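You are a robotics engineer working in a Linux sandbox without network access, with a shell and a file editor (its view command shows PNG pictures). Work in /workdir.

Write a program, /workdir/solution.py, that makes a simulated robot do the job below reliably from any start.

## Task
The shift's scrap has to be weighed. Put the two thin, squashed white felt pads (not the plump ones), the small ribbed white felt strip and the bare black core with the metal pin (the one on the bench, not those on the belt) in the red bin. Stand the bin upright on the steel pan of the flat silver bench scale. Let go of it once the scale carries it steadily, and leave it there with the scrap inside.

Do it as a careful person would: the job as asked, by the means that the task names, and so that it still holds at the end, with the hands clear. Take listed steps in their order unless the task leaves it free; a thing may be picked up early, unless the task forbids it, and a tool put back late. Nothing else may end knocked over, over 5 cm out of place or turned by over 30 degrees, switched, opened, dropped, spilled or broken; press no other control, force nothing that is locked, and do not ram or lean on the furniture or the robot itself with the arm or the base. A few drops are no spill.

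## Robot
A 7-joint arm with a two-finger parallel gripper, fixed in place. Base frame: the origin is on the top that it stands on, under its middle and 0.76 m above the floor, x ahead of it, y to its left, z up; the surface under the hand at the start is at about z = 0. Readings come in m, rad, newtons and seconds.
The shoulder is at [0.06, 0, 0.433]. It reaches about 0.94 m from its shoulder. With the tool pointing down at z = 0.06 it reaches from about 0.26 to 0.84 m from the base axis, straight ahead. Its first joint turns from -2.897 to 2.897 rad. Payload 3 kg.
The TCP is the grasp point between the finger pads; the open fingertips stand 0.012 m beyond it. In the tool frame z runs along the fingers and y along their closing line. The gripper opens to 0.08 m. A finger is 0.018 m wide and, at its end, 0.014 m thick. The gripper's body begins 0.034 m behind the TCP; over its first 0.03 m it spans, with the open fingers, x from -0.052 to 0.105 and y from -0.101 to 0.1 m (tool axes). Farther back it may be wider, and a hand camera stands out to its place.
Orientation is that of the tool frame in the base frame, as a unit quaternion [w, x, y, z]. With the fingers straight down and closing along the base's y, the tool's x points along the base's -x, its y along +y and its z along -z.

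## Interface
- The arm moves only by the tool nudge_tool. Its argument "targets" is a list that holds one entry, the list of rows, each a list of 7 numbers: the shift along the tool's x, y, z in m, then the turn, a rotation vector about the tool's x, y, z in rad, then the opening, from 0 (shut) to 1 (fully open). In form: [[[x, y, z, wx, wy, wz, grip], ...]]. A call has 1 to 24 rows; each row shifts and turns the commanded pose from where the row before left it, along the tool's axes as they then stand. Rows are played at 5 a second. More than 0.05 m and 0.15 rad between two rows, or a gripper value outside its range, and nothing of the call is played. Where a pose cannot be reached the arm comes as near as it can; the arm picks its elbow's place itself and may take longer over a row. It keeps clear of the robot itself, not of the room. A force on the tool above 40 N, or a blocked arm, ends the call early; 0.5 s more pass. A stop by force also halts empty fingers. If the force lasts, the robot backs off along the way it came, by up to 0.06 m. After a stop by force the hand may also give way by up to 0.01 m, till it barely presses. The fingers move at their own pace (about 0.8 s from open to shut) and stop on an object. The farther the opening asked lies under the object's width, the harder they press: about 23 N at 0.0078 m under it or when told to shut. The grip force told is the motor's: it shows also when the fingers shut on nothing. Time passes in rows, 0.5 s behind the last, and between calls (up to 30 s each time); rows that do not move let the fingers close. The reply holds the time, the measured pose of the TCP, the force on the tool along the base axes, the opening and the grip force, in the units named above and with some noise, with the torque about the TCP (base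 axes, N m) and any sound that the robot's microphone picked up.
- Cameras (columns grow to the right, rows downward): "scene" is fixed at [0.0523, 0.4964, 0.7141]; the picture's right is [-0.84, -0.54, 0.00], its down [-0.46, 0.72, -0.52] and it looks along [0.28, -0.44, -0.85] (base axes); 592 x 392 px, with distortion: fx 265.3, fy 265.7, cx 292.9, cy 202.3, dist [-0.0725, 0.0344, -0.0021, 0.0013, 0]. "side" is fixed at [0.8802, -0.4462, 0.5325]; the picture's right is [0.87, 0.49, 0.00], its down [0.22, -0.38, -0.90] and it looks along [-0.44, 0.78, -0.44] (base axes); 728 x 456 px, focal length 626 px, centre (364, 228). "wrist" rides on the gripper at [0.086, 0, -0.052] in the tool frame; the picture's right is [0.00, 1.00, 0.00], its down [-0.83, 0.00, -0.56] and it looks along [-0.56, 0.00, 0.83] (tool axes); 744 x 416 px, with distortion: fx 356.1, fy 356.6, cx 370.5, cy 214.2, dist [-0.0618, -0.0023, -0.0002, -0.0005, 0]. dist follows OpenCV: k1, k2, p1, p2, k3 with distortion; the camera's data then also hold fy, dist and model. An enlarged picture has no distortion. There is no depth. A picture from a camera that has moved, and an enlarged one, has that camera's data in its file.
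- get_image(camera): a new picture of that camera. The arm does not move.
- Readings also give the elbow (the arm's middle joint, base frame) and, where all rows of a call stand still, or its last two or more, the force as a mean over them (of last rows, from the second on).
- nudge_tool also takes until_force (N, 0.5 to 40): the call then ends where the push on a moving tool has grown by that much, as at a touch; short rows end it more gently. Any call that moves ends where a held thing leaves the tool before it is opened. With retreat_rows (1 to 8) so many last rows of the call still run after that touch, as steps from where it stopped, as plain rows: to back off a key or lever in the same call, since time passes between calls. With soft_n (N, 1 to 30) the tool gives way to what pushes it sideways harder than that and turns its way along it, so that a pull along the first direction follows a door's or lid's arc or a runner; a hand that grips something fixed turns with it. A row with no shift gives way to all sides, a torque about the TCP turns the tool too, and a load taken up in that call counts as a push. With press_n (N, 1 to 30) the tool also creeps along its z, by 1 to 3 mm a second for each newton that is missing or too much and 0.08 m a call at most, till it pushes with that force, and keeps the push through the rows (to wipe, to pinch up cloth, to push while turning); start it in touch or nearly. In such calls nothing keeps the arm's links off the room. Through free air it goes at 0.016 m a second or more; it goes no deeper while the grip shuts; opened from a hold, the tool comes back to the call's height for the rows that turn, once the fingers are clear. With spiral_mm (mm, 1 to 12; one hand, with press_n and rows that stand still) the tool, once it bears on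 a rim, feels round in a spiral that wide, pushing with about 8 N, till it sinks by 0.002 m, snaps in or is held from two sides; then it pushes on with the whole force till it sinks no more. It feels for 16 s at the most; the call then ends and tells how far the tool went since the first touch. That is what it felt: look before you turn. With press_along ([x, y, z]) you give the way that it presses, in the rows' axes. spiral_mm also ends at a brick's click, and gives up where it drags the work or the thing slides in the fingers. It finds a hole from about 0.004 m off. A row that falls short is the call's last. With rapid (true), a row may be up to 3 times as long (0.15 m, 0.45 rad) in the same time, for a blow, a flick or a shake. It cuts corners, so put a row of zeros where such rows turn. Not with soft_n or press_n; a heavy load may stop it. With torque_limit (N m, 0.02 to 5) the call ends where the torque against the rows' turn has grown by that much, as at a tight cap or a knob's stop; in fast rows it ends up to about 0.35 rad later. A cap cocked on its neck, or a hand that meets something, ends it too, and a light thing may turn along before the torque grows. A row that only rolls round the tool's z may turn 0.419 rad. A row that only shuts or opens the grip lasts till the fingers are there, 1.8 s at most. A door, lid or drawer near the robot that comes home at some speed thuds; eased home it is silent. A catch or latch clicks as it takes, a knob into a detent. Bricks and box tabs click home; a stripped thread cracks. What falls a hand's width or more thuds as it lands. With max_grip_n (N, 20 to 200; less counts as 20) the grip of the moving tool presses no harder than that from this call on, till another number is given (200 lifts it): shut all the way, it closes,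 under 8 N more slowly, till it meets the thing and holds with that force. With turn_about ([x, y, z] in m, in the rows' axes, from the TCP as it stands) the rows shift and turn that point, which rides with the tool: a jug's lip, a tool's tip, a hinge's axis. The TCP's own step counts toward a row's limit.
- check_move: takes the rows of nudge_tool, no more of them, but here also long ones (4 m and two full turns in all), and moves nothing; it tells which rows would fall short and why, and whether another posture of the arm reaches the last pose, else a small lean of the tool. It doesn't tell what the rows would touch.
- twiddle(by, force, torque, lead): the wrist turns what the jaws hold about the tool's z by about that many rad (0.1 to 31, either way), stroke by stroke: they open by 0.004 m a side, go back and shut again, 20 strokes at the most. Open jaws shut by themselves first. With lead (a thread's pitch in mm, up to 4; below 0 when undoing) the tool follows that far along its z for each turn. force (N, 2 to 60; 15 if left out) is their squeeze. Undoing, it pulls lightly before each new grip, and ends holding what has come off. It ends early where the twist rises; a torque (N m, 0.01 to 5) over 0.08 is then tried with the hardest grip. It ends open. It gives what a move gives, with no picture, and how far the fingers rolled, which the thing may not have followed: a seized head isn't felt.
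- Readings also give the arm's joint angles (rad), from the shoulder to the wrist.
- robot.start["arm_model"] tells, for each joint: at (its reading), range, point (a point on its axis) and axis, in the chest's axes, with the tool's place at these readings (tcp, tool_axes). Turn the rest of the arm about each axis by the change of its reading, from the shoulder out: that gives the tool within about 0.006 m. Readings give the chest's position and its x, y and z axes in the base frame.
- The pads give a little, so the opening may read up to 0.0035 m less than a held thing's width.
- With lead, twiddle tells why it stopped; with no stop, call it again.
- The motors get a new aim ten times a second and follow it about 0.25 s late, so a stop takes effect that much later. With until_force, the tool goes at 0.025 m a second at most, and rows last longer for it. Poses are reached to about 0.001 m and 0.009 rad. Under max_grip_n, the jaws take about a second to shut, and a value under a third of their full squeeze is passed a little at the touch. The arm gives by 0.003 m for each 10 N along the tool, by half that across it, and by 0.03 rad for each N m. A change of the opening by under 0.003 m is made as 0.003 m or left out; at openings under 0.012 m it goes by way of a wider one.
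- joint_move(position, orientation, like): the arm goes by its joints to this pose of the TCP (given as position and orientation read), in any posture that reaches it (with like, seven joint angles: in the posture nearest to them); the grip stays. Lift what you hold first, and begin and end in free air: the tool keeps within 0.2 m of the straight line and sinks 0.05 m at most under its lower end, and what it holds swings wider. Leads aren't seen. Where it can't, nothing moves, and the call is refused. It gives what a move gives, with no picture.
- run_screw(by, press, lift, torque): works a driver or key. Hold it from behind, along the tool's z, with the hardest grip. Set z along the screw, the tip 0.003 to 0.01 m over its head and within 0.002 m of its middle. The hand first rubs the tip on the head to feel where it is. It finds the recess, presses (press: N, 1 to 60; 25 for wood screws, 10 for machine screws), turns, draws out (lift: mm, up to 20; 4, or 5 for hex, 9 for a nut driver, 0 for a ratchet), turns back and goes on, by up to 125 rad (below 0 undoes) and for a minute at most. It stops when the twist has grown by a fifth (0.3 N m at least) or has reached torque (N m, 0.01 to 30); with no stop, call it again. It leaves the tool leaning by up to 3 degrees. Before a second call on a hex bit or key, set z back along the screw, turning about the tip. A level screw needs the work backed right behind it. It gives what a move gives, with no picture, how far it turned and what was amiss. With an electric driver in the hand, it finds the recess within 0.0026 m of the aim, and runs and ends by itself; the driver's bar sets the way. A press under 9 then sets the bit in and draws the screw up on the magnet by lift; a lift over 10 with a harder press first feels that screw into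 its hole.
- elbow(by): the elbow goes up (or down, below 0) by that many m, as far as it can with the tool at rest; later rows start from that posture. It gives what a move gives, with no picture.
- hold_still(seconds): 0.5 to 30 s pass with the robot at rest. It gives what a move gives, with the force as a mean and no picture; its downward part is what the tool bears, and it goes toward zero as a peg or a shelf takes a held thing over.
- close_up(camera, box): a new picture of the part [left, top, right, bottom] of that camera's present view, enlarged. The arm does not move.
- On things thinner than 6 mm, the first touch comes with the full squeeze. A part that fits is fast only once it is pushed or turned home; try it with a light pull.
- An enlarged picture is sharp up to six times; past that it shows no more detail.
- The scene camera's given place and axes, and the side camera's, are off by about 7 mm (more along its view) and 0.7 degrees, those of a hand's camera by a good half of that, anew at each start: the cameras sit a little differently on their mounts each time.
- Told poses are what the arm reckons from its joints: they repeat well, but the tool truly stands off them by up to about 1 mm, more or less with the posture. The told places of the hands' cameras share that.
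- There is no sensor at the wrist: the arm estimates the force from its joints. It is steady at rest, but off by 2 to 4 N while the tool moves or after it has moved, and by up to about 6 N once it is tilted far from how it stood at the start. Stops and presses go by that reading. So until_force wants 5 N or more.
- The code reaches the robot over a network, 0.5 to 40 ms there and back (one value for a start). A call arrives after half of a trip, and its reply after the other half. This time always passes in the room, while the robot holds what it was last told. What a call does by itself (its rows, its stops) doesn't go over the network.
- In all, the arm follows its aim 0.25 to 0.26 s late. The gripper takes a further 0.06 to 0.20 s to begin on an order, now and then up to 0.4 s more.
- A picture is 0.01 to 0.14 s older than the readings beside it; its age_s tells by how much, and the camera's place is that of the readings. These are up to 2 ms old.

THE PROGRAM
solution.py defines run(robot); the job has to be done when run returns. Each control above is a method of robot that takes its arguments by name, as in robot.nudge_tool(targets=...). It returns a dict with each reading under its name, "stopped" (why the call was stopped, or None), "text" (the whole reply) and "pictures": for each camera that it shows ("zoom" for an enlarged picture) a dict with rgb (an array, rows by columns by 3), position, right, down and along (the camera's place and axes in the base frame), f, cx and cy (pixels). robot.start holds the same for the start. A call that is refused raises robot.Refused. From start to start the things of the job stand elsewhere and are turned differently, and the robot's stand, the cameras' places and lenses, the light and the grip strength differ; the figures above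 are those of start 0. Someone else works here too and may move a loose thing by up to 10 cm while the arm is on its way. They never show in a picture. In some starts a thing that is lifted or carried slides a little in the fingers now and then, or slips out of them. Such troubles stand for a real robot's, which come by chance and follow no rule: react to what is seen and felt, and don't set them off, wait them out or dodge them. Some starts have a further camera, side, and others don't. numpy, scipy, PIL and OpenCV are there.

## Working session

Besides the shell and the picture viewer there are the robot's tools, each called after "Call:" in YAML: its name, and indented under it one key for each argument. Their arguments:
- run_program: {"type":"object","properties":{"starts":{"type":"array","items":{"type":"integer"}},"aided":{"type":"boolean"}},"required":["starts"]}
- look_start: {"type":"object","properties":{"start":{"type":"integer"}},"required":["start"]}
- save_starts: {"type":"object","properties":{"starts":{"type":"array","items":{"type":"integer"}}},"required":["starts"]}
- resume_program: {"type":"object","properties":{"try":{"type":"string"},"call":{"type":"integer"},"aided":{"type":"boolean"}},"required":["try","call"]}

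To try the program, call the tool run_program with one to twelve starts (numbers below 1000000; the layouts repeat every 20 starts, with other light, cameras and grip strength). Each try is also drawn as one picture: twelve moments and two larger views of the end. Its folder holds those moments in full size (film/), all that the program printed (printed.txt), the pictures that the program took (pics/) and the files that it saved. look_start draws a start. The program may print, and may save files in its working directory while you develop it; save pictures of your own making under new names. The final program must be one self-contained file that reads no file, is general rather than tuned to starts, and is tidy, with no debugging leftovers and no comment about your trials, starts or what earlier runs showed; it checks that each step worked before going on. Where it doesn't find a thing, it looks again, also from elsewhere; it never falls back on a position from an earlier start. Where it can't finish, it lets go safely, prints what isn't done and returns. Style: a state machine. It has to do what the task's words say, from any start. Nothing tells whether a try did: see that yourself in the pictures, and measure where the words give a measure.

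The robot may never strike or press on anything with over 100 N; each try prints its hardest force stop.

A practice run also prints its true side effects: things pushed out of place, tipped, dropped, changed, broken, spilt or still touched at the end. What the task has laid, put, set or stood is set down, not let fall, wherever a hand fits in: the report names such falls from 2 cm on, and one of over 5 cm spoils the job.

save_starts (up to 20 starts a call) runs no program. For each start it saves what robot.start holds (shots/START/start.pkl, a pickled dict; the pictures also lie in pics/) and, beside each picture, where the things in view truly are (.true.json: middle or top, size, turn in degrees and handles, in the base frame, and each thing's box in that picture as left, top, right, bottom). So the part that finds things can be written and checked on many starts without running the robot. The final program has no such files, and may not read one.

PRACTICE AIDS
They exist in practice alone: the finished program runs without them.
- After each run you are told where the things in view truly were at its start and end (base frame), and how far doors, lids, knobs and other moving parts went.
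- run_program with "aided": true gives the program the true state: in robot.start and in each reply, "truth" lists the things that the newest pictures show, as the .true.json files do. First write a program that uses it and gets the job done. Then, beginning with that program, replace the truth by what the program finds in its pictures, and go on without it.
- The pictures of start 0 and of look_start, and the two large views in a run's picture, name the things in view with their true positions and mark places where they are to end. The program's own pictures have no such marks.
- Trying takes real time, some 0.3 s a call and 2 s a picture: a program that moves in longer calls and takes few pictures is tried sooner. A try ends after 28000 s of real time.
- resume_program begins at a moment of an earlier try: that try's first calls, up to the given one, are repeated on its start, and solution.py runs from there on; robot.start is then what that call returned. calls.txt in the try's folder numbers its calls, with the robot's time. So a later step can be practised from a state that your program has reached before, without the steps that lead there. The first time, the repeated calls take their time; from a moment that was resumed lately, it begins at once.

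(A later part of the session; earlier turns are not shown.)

View /workdir/runs/009_start58/film.png

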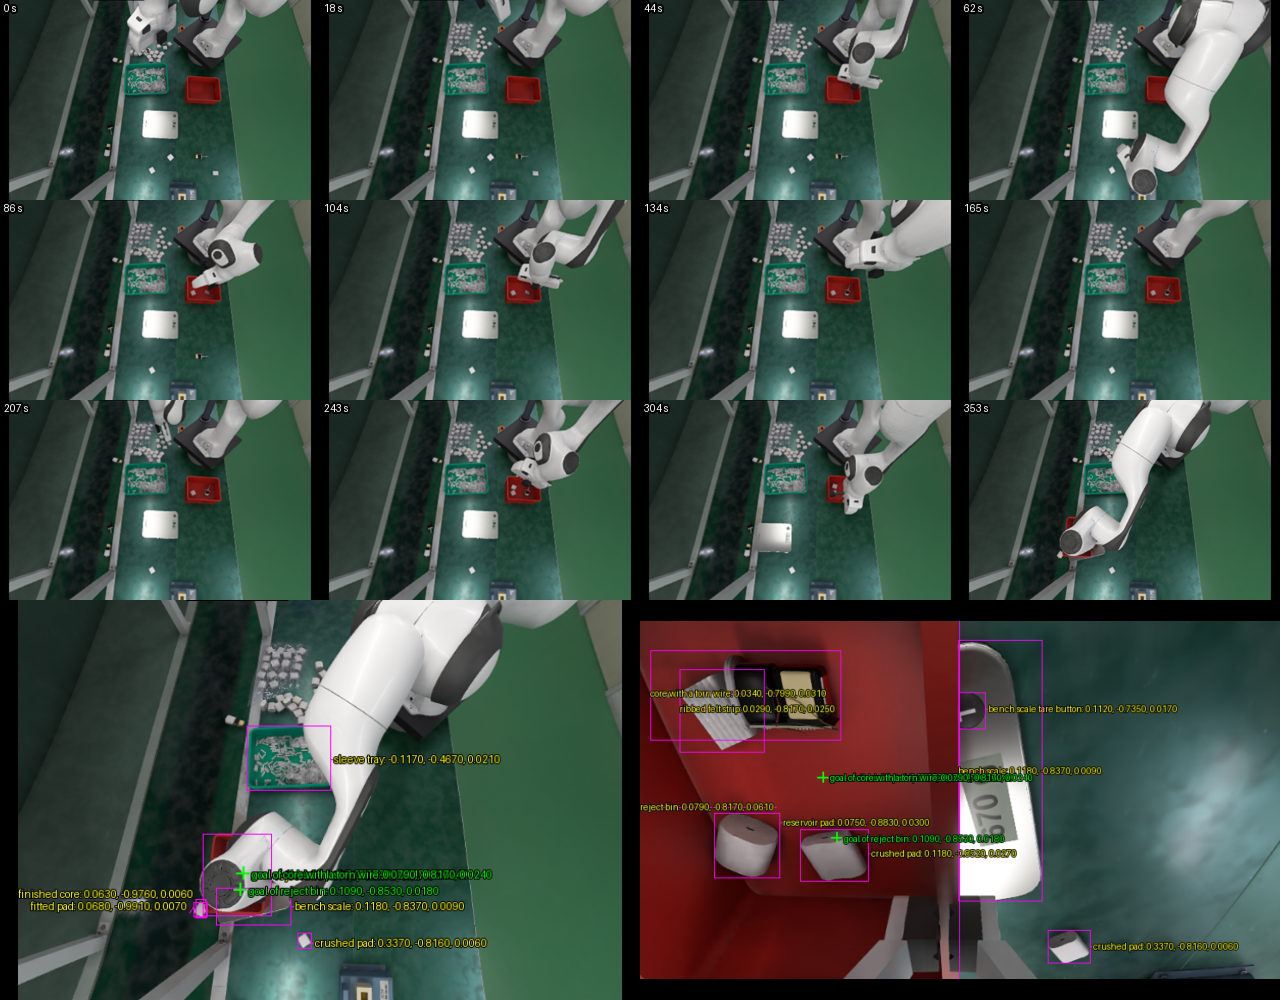

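```bash
cd /workdir && cat build.sh && wc -l dev/p*.py && cat dev/p0_head.py dev/p1_kin.py dev/p2_arm.py dev/p2b_hand.py
```

```text
cd /workdir; cat dev/p0_head.py dev/p1_kin.py dev/p2_arm.py dev/p2b_hand.py dev/p3_view.py dev/p4_things.py dev/p5_terrain.py dev/p6_plan.py dev/p7_job.py dev/p8_debug.py > solution.py; python -c "import solution"; wc -l solution.py
   17 dev/p0_head.py
  129 dev/p1_kin.py
   99 dev/p2_arm.py
   39 dev/p2b_hand.py
  141 dev/p3_view.py
  304 dev/p4_things.py
  132 dev/p5_terrain.py
  195 dev/p6_plan.py
  422 dev/p7_job.py
   14 dev/p8_debug.py
   29 dev/plan_test.py
 1521 total
"""Put the shift's scrap in the red bin, then stand the bin on the bench scale.

The job is a state machine (class Job).  Everything is found in pictures of the
wrist camera; the fixed cameras only tell in which direction to begin looking.
A pose is (x, y, z, yaw, pitch, roll): with all angles zero the fingers point
straight down, and a positive pitch raises the wrist camera.
"""
import functools
import itertools
from dataclasses import dataclass, replace
from enum import Enum, auto

import cv2
import numpy as np
from scipy.optimize import least_squares
from scipy.spatial.transform import Rotation


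# ---------------------------------------------------------------- geometry

FINGERS_DOWN = np.diag([-1.0, 1.0, -1.0])
FULL_OPENING = 0.08


def wrap(angle, period=2 * np.pi):
    return (angle + period / 2) % period - period / 2


def heading(angle):
    return np.stack([np.cos(angle), np.sin(angle)], axis=-1)


def turn_matrix(angle):
    return np.array([[np.cos(angle), -np.sin(angle)], [np.sin(angle), np.cos(angle)]])


def tool_axes(poses):
    """The tool's rotation matrix for one pose or for each of many."""
    angles = np.asarray(poses, float)[..., 3:] * [-1, 1, 1]
    return FINGERS_DOWN @ Rotation.from_euler("ZYX", angles).as_matrix()


def pose_from(position, axes):
    angles = Rotation.from_matrix(FINGERS_DOWN @ axes).as_euler("ZYX")
    return np.r_[position, angles * [-1, 1, 1]]


def shifted(pose, offset):
    return np.asarray(pose, float) + np.r_[offset, 0, 0, 0]


def raised(pose, height):
    """The same pose with the tool at that height."""
    return shifted(pose, [0, 0, height - pose[2]])


def rotation_about(axis, angles):
    return Rotation.from_rotvec(np.outer(angles, axis)).as_matrix()


class Kinematics:
    """The arm's joints, as the robot describes them at the start."""

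    EASY_POSTURE = np.array([0.0, 0.4, 0.0, 1.9, 0.0, 0.84, 0.0])
    STRAIGHT_ELBOW = 0.58
    LIMIT_MARGIN = 0.06

    def __init__(self, start):
        model = start["arm_model"]
        chest, axes = np.array(start["chest position"]), np.array(start["chest axes"])
        self.zero = np.array(model["at"])
        self.points = chest + np.array(model["point"]) @ axes
        self.axes = np.array(model["axis"]) @ axes
        self.axes /= np.linalg.norm(self.axes, axis=1, keepdims=True)
        self.tcp = chest + np.array(model["tcp"]) @ axes
        self.tool = (np.array(model["tool_axes"]) @ axes).T
        limits = np.array(model["range"])
        self.low, self.high = limits[:, 0] + self.LIMIT_MARGIN, limits[:, 1] - self.LIMIT_MARGIN
        self.low[3] = self.STRAIGHT_ELBOW
        self.shoulder = self.points[1]

    def polar(self, xy):
        """Bearing and distance of points from the first joint's axis."""
        offset = np.asarray(xy)[..., :2] - self.shoulder[:2]
        return np.arctan2(offset[..., 1], offset[..., 0]), np.linalg.norm(offset, axis=-1)

    def at(self, bearing, distance):
        return self.shoulder[:2] + np.asarray(distance)[..., None] * heading(bearing)

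    def twist(self, poses):
        """About where the last joint stands at these poses, within its range."""
        middle = (self.low[6] + self.high[6]) / 2
        return middle + wrap(self.polar(poses)[0] - poses[..., 3] - middle)

    def forward(self, joints):
        """Joint points, joint axes, TCP and tool axes for each row of joint angles."""
        turn, shift = np.tile(np.eye(3), (len(joints), 1, 1)), np.zeros((len(joints), 3))
        points, axes = [], []
        for point, axis, angles in zip(self.points, self.axes, (joints - self.zero).T):
            points.append(turn @ point + shift)
            axes.append(turn @ axis)
            turn = turn @ rotation_about(axis, angles)
            shift = points[-1] - turn @ point
        return np.stack(points, 1), np.stack(axes, 1), turn @ self.tcp + shift, turn @ self.tool

    def inverse(self, poses):
        """Joint angles with the elbow up for each pose, and whether they reach it."""
        poses = np.atleast_2d(poses)
        goal_axes = tool_axes(poses)
        easy = np.tile(self.EASY_POSTURE, (len(poses), 1))
        easy[:, 0], easy[:, 6] = self.polar(poses)[0], self.twist(poses)
        joints = np.clip(easy, self.low, self.high)
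        for pull in [1e-3] * 12 + [1e-4] * 6 + [0.0] * 14:
            points, axes, tcp, tool = self.forward(joints)
            off_angle = Rotation.from_matrix(goal_axes @ tool.transpose(0, 2, 1)).as_rotvec()
            error = np.concatenate([poses[:, :3] - tcp, 0.2 * off_angle], axis=1)
            columns = np.concatenate([np.cross(axes, tcp[:, None] - points), 0.2 * axes], axis=2)
            spring = pull * np.array([0, 0, 1, 0, 0.3, 0, 0])
            slope = (columns @ error[..., None])[..., 0] + spring * (easy - joints)
            pinned = ((joints <= self.low) & (slope < 0)) | ((joints >= self.high) & (slope > 0))
            stiffness = (spring + pull + 2e-5 + 1e3 * pinned)[..., None] * np.eye(7)
            step = np.linalg.solve(columns @ columns.transpose(0, 2, 1) + stiffness, slope[..., None])[..., 0]
            step /= np.maximum(1, np.abs(step).max(axis=1, keepdims=True) / 0.4)
            joints = np.clip(joints + step, self.low, self.high)
        return joints, np.linalg.norm(error, axis=1) < 6e-4

    def strain(self, joints):
        """How awkward postures are: near the joints' limits, or with the elbow swung out."""
        room = np.minimum(joints - self.low, self.high - joints)
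        return (np.maximum(0, 1 - room / 0.35) ** 2).sum(axis=1) + 0.5 * joints[:, 2] ** 2 + 0.1 * joints[:, 4] ** 2

    def arc(self, start, end, count=16):
        """Poses from one to the other, swung round the base with the wrist kept within its range."""
        ends = np.array([start, end], float)
        bearing, distance = self.polar(ends)
        values = np.column_stack([bearing, distance, ends[:, 2], self.twist(ends), ends[:, 4:]])
        way = np.linspace(values[0], values[1], count)
        return np.column_stack([self.at(way[:, 0], way[:, 1]), way[:, 2], way[:, 0] - way[:, 3], way[:, 4:]])


def line(start, end, count=8):
    """Poses on the straight way from one to the other."""
    step = np.subtract(end, start)
    step[3:] = wrap(step[3:])
    return np.linspace(start, start + step, count)


# ---------------------------------------------------------------- moving

class Arm:
    """Plays ways of poses as rows, and keeps the last readings."""

    MAX_ROWS = 24

    def __init__(self, robot):
        self.robot = robot
        self.readings = robot.start
        self.grip = robot.start["opening"]
        self.pose = self.measured

    @property
    def measured(self):
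        w, x, y, z = self.readings["orientation"]
        return pose_from(self.readings["position"], Rotation.from_quat([x, y, z, w]).as_matrix())

    @property
    def joints(self):
        return np.array(self.readings["joint angles"])

    @property
    def opening(self):
        return self.readings["opening"]

    @property
    def squeeze(self):
        return self.readings["grasp_force"]

    def rows(self, poses):
        axes = tool_axes(poses)
        back = axes[:-1].transpose(0, 2, 1)
        shifts = (back @ np.diff(poses[:, :3], axis=0)[..., None])[..., 0]
        turns = Rotation.from_matrix(back @ axes[1:]).as_rotvec()
        grips = np.full(len(shifts), np.clip(self.grip / FULL_OPENING, 0, 1))
        return np.column_stack([shifts, turns, grips]).tolist()

    def settle(self, reply, aim):
        """Takes in a move's reply; tells whether the tool arrived."""
        self.readings = reply
        miss = np.linalg.norm(self.measured[:3] - aim[:3])
        askew = Rotation.from_matrix(tool_axes(aim).T @ tool_axes(self.measured)).magnitude()
        arrived = not reply["stopped"] and miss < 0.004 and askew < 0.03
        self.pose = np.array(aim) if arrived else self.measured
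        return arrived

    def follow(self, way, pace=0.04, **options):
        """Moves along the way, at most `pace` m a row, easing in and out."""
        way = np.vstack([self.pose, way])
        way[:, 3:] = np.unwrap(way[:, 3:], axis=0)
        steps = np.diff(way, axis=0)
        lengths = np.maximum(np.linalg.norm(steps[:, :3], axis=1) / pace, np.linalg.norm(steps[:, 3:], axis=1) / 0.12)
        progress = np.r_[0, np.cumsum(lengths + 1e-9)]
        calls = int(np.ceil(progress[-1] / (self.MAX_ROWS - 3)))
        for begin, end in itertools.pairwise(np.linspace(0, progress[-1], calls + 1)):
            count = int(np.ceil(end - begin)) + (2 if end - begin > 1.5 else 0)
            speeds = np.minimum(3, np.minimum(np.arange(1, count + 1), np.arange(count, 0, -1)))
            marks = begin + (end - begin) * np.cumsum(speeds) / speeds.sum()
            poses = np.column_stack([np.interp(marks, progress, column) for column in way.T])
            rows = self.rows(np.vstack([self.pose, poses]))
            if not self.settle(self.robot.nudge_tool(targets=[rows], **options), poses[-1]):
                return False
        return True

    def swing(self, pose, joints):
        """Goes by the joints to the pose, in the given posture."""
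        x, y, z, w = Rotation.from_matrix(tool_axes(pose)).as_quat().tolist()
        try:
            reply = self.robot.joint_move(position=pose[:3].tolist(), orientation=[w, x, y, z], like=joints.tolist())
        except self.robot.Refused:
            return False
        return self.settle(reply, pose)

    def can_follow(self, way):
        """Asks the robot whether it reaches each of these poses in turn."""
        reply = self.robot.check_move(targets=[self.rows(np.vstack([self.pose, way]))])
        return "would fall short" not in reply

        self.grip = opening
        self.settle(self.robot.nudge_tool(targets=[self.rows(np.array([self.pose, self.pose]))]), self.pose)

    def close_on(self, width):
        """Closes by steps till the fingers bear on something; felt buckles under their full force."""
        for opening in np.arange(width - 0.007, 0.007, -0.004):
            self.set_grip(opening)
            if self.squeeze > 6:
                return True
        return False

    def raise_elbow(self):
        if abs(self.joints[2]) > 0.3:
            self.settle(self.robot.elbow(by=0.2), self.pose)

    def wait(self, seconds):
        self.readings = self.robot.hold_still(seconds=seconds)


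# ---------------------------------------------------------------- the hand

def wire_frame(levels, spacing=0.008):
    """Points on the edges of a solid given by its cross-sections (x0, x1, y0, y1, z)."""
    rims = [np.array([[x0, y0, z], [x1, y0, z], [x1, y1, z], [x0, y1, z]]) for x0, x1, y0, y1, z in levels]
    edges = [(rim[k - 1], rim[k]) for rim in rims for k in range(4)]
    edges += [pair for lower, upper in itertools.pairwise(rims) for pair in zip(lower, upper)]
    return np.vstack([np.linspace(a, b, int(np.linalg.norm(a - b) / spacing) + 2)[:-1] for a, b in edges])


def finger_solids(opening):
    """The two fingers in the tool's axes."""
    half = opening / 2
    finger = wire_frame([(-0.009, 0.009, half, half + 0.014, 0.012), (-0.009, 0.009, half, half + 0.014, -0.006),
                         (-0.0105, 0.0105, half + 0.012, half + 0.026, -0.034)], spacing=0.015)
    return [finger, finger * [1, -1, 1]]


CAMERA_PLACE = np.array([0.086, 0.0, -0.052])
CAMERA_TURN = Rotation.from_euler("y", -0.597).as_matrix()
HAND_BODY = np.vstack([
    wire_frame([(-0.016, 0.016, -0.097, 0.097, -0.034), (-0.02, 0.02, -0.101, 0.101, -0.041),
                (-0.028, 0.028, -0.098, 0.098, -0.085), (-0.031, 0.031, -0.095, 0.101, -0.105)]),
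    wire_frame([(-0.052, -0.03, -0.016, 0.016, -0.046), (-0.052, -0.03, -0.016, 0.016, -0.087)]),
    wire_frame([(-0.013, 0.013, -0.013, 0.013, 0.0), (-0.013, 0.013, -0.013, 0.013, -0.026)]) @ CAMERA_TURN.T
    + CAMERA_PLACE,
    np.linspace([0.08, 0.0, -0.06], [0.03, 0.0, -0.085], 8),
    wire_frame([(-0.04, 0.04, -0.09, 0.09, -0.11), (-0.04, 0.04, -0.09, 0.09, -0.145)], spacing=0.02)])


def in_base(points, poses):
    """Points of the tool's frame in the base frame, at one pose or at each of many."""
    return points @ np.swapaxes(tool_axes(poses), -1, -2) + np.asarray(poses)[..., None, :3]


def in_tool(points, pose):
    return (points - pose[:3]) @ tool_axes(pose)
```

```bash
cd /workdir && cat dev/p3_view.py dev/p4_things.py
```

```text
# ---------------------------------------------------------------- pictures

def disc(radius):
    return cv2.getStructuringElement(cv2.MORPH_ELLIPSE, (2 * radius + 1, 2 * radius + 1))


def grown(mask, radius):
    return cv2.dilate(mask.astype(np.uint8), disc(radius)) > 0


def shrunk(mask, radius):
    return cv2.erode(mask.astype(np.uint8), disc(radius)) > 0


def opened(mask, radius):
    return grown(shrunk(mask, radius), radius)


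def contours_of(mask, least_area=0):
    """The outer contours of a mask's patches as arrays of pixels, the largest first."""
    found, _ = cv2.findContours(mask.astype(np.uint8), cv2.RETR_EXTERNAL, cv2.CHAIN_APPROX_NONE)
    return [c[:, 0] for c in sorted(found, key=cv2.contourArea, reverse=True) if cv2.contourArea(c) >= least_area]


def filled(shape, polygon):
    return cv2.fillPoly(np.zeros(shape, np.uint8), [np.round(polygon).astype(np.int32)], 1) > 0


def beyond_hull(points, corners):
    """How far each point lies outside the convex hull of the corners; negative inside."""
    hull = corners[cv2.convexHull(corners.astype(np.float32), returnPoints=False)[:, 0]]
    sides = np.roll(hull, -1, axis=0) - hull
    normals = sides[:, ::-1] * [1, -1] / (np.linalg.norm(sides, axis=1, keepdims=True) + 1e-12)
    return (points @ normals.T - (hull * normals).sum(axis=1)).max(axis=1)


class View:
    """One picture with its camera, sorted by colour.

    `mount` corrects the camera's told place (a shift and a turn in its own axes);
    `in_front` lists convex solids, such as the fingers, that hide part of the picture.
    """

    def __init__(self, picture, mount=np.zeros(6), in_front=()):
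        told = np.array([picture["right"], picture["down"], picture["along"]], float)
        self.position = np.array(picture["position"]) + mount[:3] @ told
        self.axes = Rotation.from_rotvec(mount[3:]).as_matrix() @ told
        self.focal = np.array([picture["f"], picture.get("fy", picture["f"])])
        self.centre = np.array([picture["cx"], picture["cy"]])
        self.dist = np.array(picture.get("dist", np.zeros(5)), float)
        self.shape = picture["rgb"].shape[:2]

        self.colour = cv2.GaussianBlur(picture["rgb"].astype(np.float32), (0, 0), 0.8) + 4
        red, green, blue = np.moveaxis(self.colour, 2, 0)
        self.bright, self.redness, self.blueness = green, red / green, blue / green
        self.shown = np.ones(self.shape, bool)
        for solid in in_front:
            self.shown &= ~grown(self.cover(solid), 6)
        self.teal = (self.redness < 0.17) & (green > 70) & self.shown
        self.green = (self.redness < 0.85) & (self.blueness < 1.14) & ~self.teal & self.shown
        self.red = (self.redness > 1.45) & (red > 1.3 * blue) & (np.abs(green - blue) < 0.16 * red) & self.shown
        self.pale = (np.abs(self.redness - 1.04) < 0.19) & (np.abs(self.blueness - 1) < 0.2) & (green > 45) & self.shown

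    def rays(self, points):
        """Points of the room as directions (right, down) at unit depth, and their depths."""
        local = (points - self.position) @ self.axes.T
        return local[..., :2] / np.maximum(local[..., 2:], 0.005), local[..., 2]

    def pixels(self, points):
        rays = self.rays(points)[0]
        rays = rays / np.maximum(1, np.linalg.norm(rays, axis=-1, keepdims=True) / 1.9)
        x, y = rays[..., 0], rays[..., 1]
        k1, k2, p1, p2, k3 = self.dist
        r2 = x * x + y * y
        radial = 1 + r2 * (k1 + r2 * (k2 + r2 * k3))
        bent = np.stack([x * radial + 2 * p1 * x * y + p2 * (r2 + 2 * x * x),
                         y * radial + 2 * p2 * x * y + p1 * (r2 + 2 * y * y)], axis=-1)
        return bent * self.focal + self.centre

    def rays_of(self, pixels):
        bent = (np.asarray(pixels, float).reshape(-1, 1, 2) - self.centre) / self.focal
        return cv2.undistortPoints(bent, np.eye(3), self.dist)[:, 0]

    def ground(self, pixels, height):
        """Where these pixels lie on the level plane at that height."""
        rays = self.rays_of(pixels)
        ways = np.column_stack([rays, np.ones(len(rays))]) @ self.axes
        return self.position[:2] + ways[:, :2] * (height - self.position[2]) / np.minimum(ways[:, 2:], -0.02)

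    def sample(self, layer, points):
        """What a layer of the picture holds at points of the room; zero outside the picture."""
        column, row = np.moveaxis(np.round(self.pixels(points)).astype(int), -1, 0)
        inside = (row >= 0) & (row < self.shape[0]) & (column >= 0) & (column < self.shape[1])
        return np.where(inside, layer[row * inside, column * inside], layer.dtype.type(0))

    def cover(self, solid):
        """The part of the picture that a convex solid takes up."""
        between = np.linspace(solid[:, None], solid[None], 5).reshape(-1, 3)
        return filled(self.shape, cv2.convexHull(self.pixels(between).astype(np.float32))[:, 0])

    def outline(self, contour, beside=None):
        """The part of a contour that is a thing's own edge, not the picture's or a finger's."""
        free = shrunk(np.pad(self.shown, 1), 3)[1:-1, 1:-1]
        if beside is not None:
            free &= grown(beside, 4)
        kept = contour[free[contour[:, 1], contour[:, 0]]]
        return Outline(self, self.rays_of(kept[::1 + len(kept) // 200])) if len(kept) >= 12 else None


@dataclass
class Outline:
    view: View
    rays: np.ndarray

    def gaps(self, solids):
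        """How far (m) each point lies outside the silhouette of these convex solids."""
        gaps = []
        for solid in solids:
            corners, depths = self.view.rays(solid)
            gaps.append(beyond_hull(self.rays, corners) * np.abs(depths).mean())
        return np.min(gaps, axis=0)


def ring(width, length, radius, height, steps=4):
    """Corner points of a level rectangle with rounded corners."""
    angles = (np.arange(4)[:, None] + np.linspace(0, 1, steps)) * np.pi / 2
    corners = np.array([[1, 1], [-1, 1], [-1, -1], [1, -1]]) * [width / 2 - radius, length / 2 - radius]
    points = (corners[:, None] + radius * heading(angles)).reshape(-1, 2)
    return np.column_stack([points, np.full(len(points), height)])


def placed(points, place):
    """Points of a thing that stands at place = (x, y, yaw, height)."""
    return np.concatenate([points[..., :2] @ turn_matrix(place[2]).T + place[:2], points[..., 2:] + place[3]], axis=-1)


def local(xy, place):
    """Level coordinates of points in the axes of a thing that stands at that place."""
    return (np.asarray(xy)[..., :2] - place[:2]) @ turn_matrix(place[2])


# ---------------------------------------------------------------- the things

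BIN_HEIGHT, BIN_FLOOR = 0.085, 0.003
BIN_SIZE, BIN_INSIDE = np.array([0.158, 0.208, BIN_HEIGHT]), np.array([0.139, 0.189])
BIN = [np.vstack([ring(*BIN_SIZE[:2], 0.015, z) for z in (BIN_HEIGHT, BIN_HEIGHT - 0.006)]),
       np.vstack([ring(0.147, 0.197, 0.01, z) for z in (0.08, 0.0)])]

SCALE_HEIGHT = 0.018
SCALE_SIZE = np.array([0.17, 0.22, SCALE_HEIGHT])
SCALE = [np.vstack([ring(*SCALE_SIZE[:2], 0.02, z) for z in (SCALE_HEIGHT, SCALE_HEIGHT - 0.004)])]
PAN_MIDDLE = np.array([0.0, 0.018, SCALE_HEIGHT])
TARE_BUTTON = np.array([0.055, -0.086, SCALE_HEIGHT + 0.002])


def block(low, high):
    return np.array(list(itertools.product(*zip(low, high))), float)


# The core's origin is the middle of its body, and its pin points along y.
CORE_SIZE = np.array([0.028, 0.042, 0.019])
CORE = [block([-0.0135, -0.02, 0.001], [0.0135, 0.019, 0.016]),
        block([-0.016, 0.018, 0.003], [0.016, 0.022, 0.016]),
        block([-0.001, 0.02, 0.011], [0.001, 0.061, 0.013])]
PAD_SIZE, STRIP_SIZE = np.array([0.03, 0.03, 0.012]), np.array([0.021, 0.03, 0.01])
THICKEST_SCRAP, SAME_PIECE = 0.0162, 0.025


@dataclass
class Fit:
    """A thing's place, with the share of the outline points that agree with it."""
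    place: np.ndarray
    support: float
    cost: float


def silhouette_gaps(solids, place, outlines):
    solids = [placed(solid, place) for solid in solids]
    return np.concatenate([outline.gaps(solids) for outline in outlines])


def fit_solids(solids, outlines, guesses):
    """The place on its level at which a rigid thing best fills the outlines."""
    fits = []
    for guess in guesses:
        def misfit(change):
            gaps = silhouette_gaps(solids, guess + np.r_[change, 0], outlines)
            return np.r_[gaps, change * [0.05, 0.05, 0.005]]

        change = np.zeros(3)
        for loss, tolerance in (("soft_l1", 0.005), ("cauchy", 0.002)):
            result = least_squares(misfit, change, loss=loss, f_scale=tolerance, x_scale=[0.01, 0.01, 0.1], max_nfev=20)
            change = result.x
        fits.append(Fit(guess + np.r_[change, 0], np.mean(np.abs(result.fun[:-3]) < 0.006), result.cost))
    return min(fits, key=lambda fit: fit.cost)


def turned_guesses(xy, count, period, height=0.0):
    return [np.r_[xy, period * k / count, height] for k in range(count)]


def share_in_view(view, solids, place):
    return view.sample(view.shown, placed(np.vstack(solids), place)).mean()


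def ground_area(view, contour, height):
    return cv2.contourArea(view.ground(contour, height).astype(np.float32))


def red_patch(view):
    """The contour of the largest red patch that is big enough to be the bin, or None."""
    for contour in contours_of(opened(view.red, 1), 300)[:3]:
        near = np.linalg.norm(view.ground(contour, 0.05).mean(axis=0)) < 1.3
        if near and ground_area(view, contour, 0.05) > 0.008:
            return contour
    return None


def bin_outlines(views):
    """The bin's edge in each picture that shows it, without the notches that things before it make."""
    outlines = []
    for view in views:
        contour = red_patch(view)
        if contour is not None:
            rays = view.rays_of(contour)
            outlines.append(view.outline(contour[beyond_hull(rays, rays) > -0.012]))
    return [outline for outline in outlines if outline]


def find_bin(views, height=0.0):
    """The bin's place from pictures that show most of it, or None."""
    patches = [(view, red_patch(view)) for view in views]
    patches = [(view, contour) for view, contour in patches if contour is not None and view.outline(contour)]
    if not patches:
        return None
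    view, contour = max(patches, key=lambda patch: len(patch[0].outline(patch[1]).rays) * ground_area(*patch, 0.05))
    guesses = turned_guesses(view.ground(contour, 0.05).mean(axis=0), 4, np.pi, height)
    fit = fit_solids(BIN, bin_outlines(views), guesses)
    seen = max(share_in_view(view, BIN, fit.place) for view in views)
    return fit.place if fit.support > 0.6 and seen > 0.6 else None


def confirm(solids, outlines, place, slack):
    """The place corrected by a near look, or None where the thing is no longer there."""
    if not outlines:
        return None
    fit = fit_solids(solids, outlines, [place])
    change = fit.place - place
    return fit.place if fit.support > 0.7 and np.linalg.norm(change[:2]) < slack and abs(change[2]) < 0.15 else None


def steel_mask(view):
    return opened(view.pale & ~grown(view.red, 2), 2)


def scale_outlines(views, place):
    outlines = []
    for view in views:
        if share_in_view(view, SCALE, place) > 0.1:
            mask = steel_mask(view) & view.cover(placed(SCALE[0] * [1.3, 1.25, 1], place))
            inner = view.cover(placed(SCALE[0] * [1.25, 1.2, 1], place))
            contours = contours_of(mask, 400)[:3]
            outlines += [view.outline(contour, inner & ~grown(mask | view.red, 2)) for contour in contours]
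    return [outline for outline in outlines if outline]


def button_contrast(view, place):
    """How much darker than the steel round it the tare button's spot is."""
    circle = np.column_stack([heading(np.linspace(0, 2 * np.pi, 24)), np.zeros(24)])
    spot, steel = (view.sample(view.bright * view.shown, placed(TARE_BUTTON + radius * circle, place))
                   for radius in (0.0065, 0.016))
    return 1 - np.median(spot) / np.median(steel) if min(spot.min(), steel.min()) > 0 else 0.0


def find_scale(views):
    """The place of the scale: a plain steel rectangle with a dark button at one corner; or None."""
    found = []
    for view in views:
        mask = steel_mask(view)
        for contour in contours_of(mask, 1000):
            outline = view.outline(contour, view.green)
            if not outline or not 0.6 < ground_area(view, contour, SCALE_HEIGHT) / SCALE_SIZE[:2].prod() < 1.6:
                continue
            middle = view.ground(contour, SCALE_HEIGHT).mean(axis=0)
            fit = fit_solids(SCALE, [outline], turned_guesses(middle, 3, np.pi))
            top = view.cover(placed(SCALE[0], fit.place)) & view.shown
            if fit.support < 0.55 or share_in_view(view, SCALE, fit.place) < 0.7 or mask[top].mean() < 0.8:
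                continue
            for place in (fit.place, fit.place + [0, 0, np.pi, 0]):
                found.append((fit.support * button_contrast(view, place), place))
    score, place = max(found, key=lambda entry: entry[0], default=(0, None))
    return fit_solids(SCALE, scale_outlines(views, place), [place]).place if score > 0.1 else None


# Points that the wrist camera sees on the two open fingertips, in its own axes.
FINGERTIPS = np.array([[-0.0505, 0.0318, 0.1006], [0.0507, 0.0318, 0.1006]])
MOUNT_SPREAD = np.array([0.003, 0.003, 0.004, 0.005, 0.006, 0.007])


def fingertip_pixels(views):
    """Where the fingertips show: the patches at the pictures' foot that are green in none of them."""
    fixed = opened(np.all([(view.redness > 0.8) | (view.blueness > 1.14) for view in views], axis=0), 3)
    tips = []
    for expected in views[0].pixels(views[0].position + FINGERTIPS @ views[0].axes).astype(int):
        left, top = expected[0] - 110, expected[1] - 50
        window = fixed[top:, left:left + 220]
        first = np.argmax(window.sum(axis=1) > 25)
        columns = np.nonzero(window[first + 4:first + 40])[1]
        if not 15 < first < 85 or not 1500 < len(columns) < 4000:
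            return None
        tips.append([left + columns.mean(), top + first])
    return np.array(tips)


def fit_mount(views, things):
    """How the wrist camera sits on its mount, from the fingertips and from things seen from several sides.

    `things` lists (solids, place, outlines); the views are corrected as well.
    """
    told = [(view.position, view.axes) for view in views]
    tips, tip_points = fingertip_pixels(views), views[0].position + FINGERTIPS @ views[0].axes

    def misfit(values):
        for view, (position, axes) in zip(views, told):
            view.position, view.axes = position + values[:3] @ axes, Rotation.from_rotvec(values[3:6]).as_matrix() @ axes
        parts = [values[:6] / MOUNT_SPREAD]
        if tips is not None:
            parts.append((views[0].pixels(tip_points) - tips).ravel() / 2.5)
        for (solids, place, outlines), change in zip(things, values[6:].reshape(-1, 4)):
            gaps = silhouette_gaps(solids, place + np.r_[change[:3], 0], outlines) - change[3]
            parts.append(np.tanh(gaps / 0.004) * np.sqrt(600 / len(gaps)))
        return np.concatenate(parts)

    values = least_squares(misfit, np.zeros(6 + 4 * len(things)), x_scale=0.003, max_nfev=20).x
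    misfit(values)
    return values[:6]


@dataclass(eq=False)
class Sighting:
    """A small white or black thing in one picture."""
    is_core: bool
    xy: np.ndarray
    outline: Outline
    whole: bool

    @property
    def distance(self):
        return np.linalg.norm(self.outline.view.position - np.r_[self.xy, 0])


def sightings(view, covered=()):
    """The small sharp-edged patches of a picture that lie alone on a green ground."""
    hidden = grown(view.red, 2) | ~view.shown
    for solid in covered:
        hidden |= grown(view.cover(solid), 2)
    black = (view.redness > 0.72) & (view.bright < 75)
    found = []
    for threshold in (0.86, 0.93):
        mask = ((view.redness > threshold) | black) & ~hidden
        for contour in contours_of(mask, 30):
            xy, area = view.ground(contour, 0.008).mean(axis=0), ground_area(view, contour, 0.008)
            if not 2.5e-4 < area < 3.5e-3 or any(np.linalg.norm(xy - other.xy) < 0.02 for other in found):
                continue
            corner = np.maximum(contour.min(axis=0) - 8, 0)
            crop = np.s_[corner[1]:contour[:, 1].max() + 9, corner[0]:contour[:, 0].max() + 9]
            patch = filled(mask[crop].shape, contour - corner)
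            border = grown(patch, 5) & ~grown(patch, 2)
            ground, inside = border & ~hidden[crop], shrunk(patch, 1)
            if ground.sum() < 0.5 * border.sum() or not inside.any():
                continue
            redness, bright = view.redness[crop], view.bright[crop]
            if np.median(redness[inside]) - np.percentile(redness[ground], 70) < 0.1:
                continue
            darkest, brightest = np.percentile(bright[inside], [15, 90])
            is_core = darkest < 75 and darkest < 0.36 * brightest
            is_felt = np.mean(view.pale[crop][inside]) > 0.7 and brightest > 130
            outline = view.outline(contour, ~grown(hidden, 6))
            if outline and (is_core or is_felt) and np.mean(view.blueness[crop][ground] < 1.14) > 0.8:
                clear = contour.min() > 2 and (contour.max(axis=0) + 3 < view.shape[::-1]).all()
                found.append(Sighting(is_core, xy, outline, clear and ground.sum() > 0.95 * border.sum()))
    return found


@dataclass(frozen=True)
class Scrap:
    """A piece as it lies, with its size along its own axes; `held` are its points in the tool's axes once it is taken."""
    kind: str
    place: np.ndarray
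    size: np.ndarray
    misfit: float
    seen: tuple = ()
    held: np.ndarray = None

    @property
    def plump(self):
        return self.kind == "felt" and self.size.min() > THICKEST_SCRAP

    def taken_at(self, pose):
        """The piece in the fingers, once they have closed on it at this pose."""
        solids = CORE if self.kind == "core" else [block(self.size * [-0.5, -0.5, 0], self.size * [0.5, 0.5, 1])]
        points = in_tool(placed(np.vstack(solids), self.place), pose)
        return replace(self, held=points - [0, points[:8, 1].mean(), 0])


def pillow(size):
    """A lying felt pad: flat at its two ends, rounded along its sides."""
    rim = heading(np.arange(12) * np.pi / 6)
    x, z = (np.sign(rim) * np.abs(rim) ** 0.57).T
    return np.vstack([np.column_stack([x, np.full(12, end), z + 1]) for end in (-1, 1)]) * size / 2


def measure_core(seen):
    fit = fit_solids(CORE, [seen[0].outline], turned_guesses(seen[0].xy, 8, 2 * np.pi))
    gaps = silhouette_gaps(CORE, fit.place, [seen[0].outline])
    return Scrap("core", fit.place, CORE_SIZE, np.abs(gaps).mean() / 0.003, seen)


def measure_felt(seen):
    """Fits a pillow to the outlines; the first one tells its place."""
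    pixel_sizes = [s.distance / s.outline.view.focal[0] for s in seen]

    def misfit(values):
        shifts = np.r_[0, 0, values[6:]].reshape(-1, 2)
        parts = [(values[3:6] - PAD_SIZE) / [0.02, 0.02, 0.008], values[6:] / 0.002]
        for sighting, pixel, shift in zip(seen, pixel_sizes, shifts):
            place = np.r_[values[:2] + shift, values[2], 0]
            gaps = silhouette_gaps([pillow(values[3:6])], place, [sighting.outline]) - 0.5 * pixel
            parts.append(gaps / (pixel + 0.0003) * np.sqrt(30 / len(gaps)))
        return np.concatenate(parts)

    guesses = [np.r_[seen[0].xy, yaw, PAD_SIZE, np.zeros(2 * len(seen) - 2)] for yaw in np.arange(4) * np.pi / 4]
    scales = np.r_[0.002, 0.002, 0.1, np.full(2 * len(seen) + 1, 0.002)]
    best = min((least_squares(misfit, guess, loss="soft_l1", x_scale=scales, max_nfev=20) for guess in guesses),
               key=lambda result: result.cost)
    size = np.abs(best.x[3:6])
    off_size = min(np.linalg.norm(np.sort(size) - np.sort(wanted)) for wanted in (PAD_SIZE, STRIP_SIZE))
    return Scrap("felt", np.r_[best.x[:3], 0], size, off_size / 0.007, seen)


@functools.cache
def measure(*seen):
    """The piece that these sightings show, the nearest one first."""
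    return measure_core(seen) if seen[0].is_core else measure_felt(seen)
```

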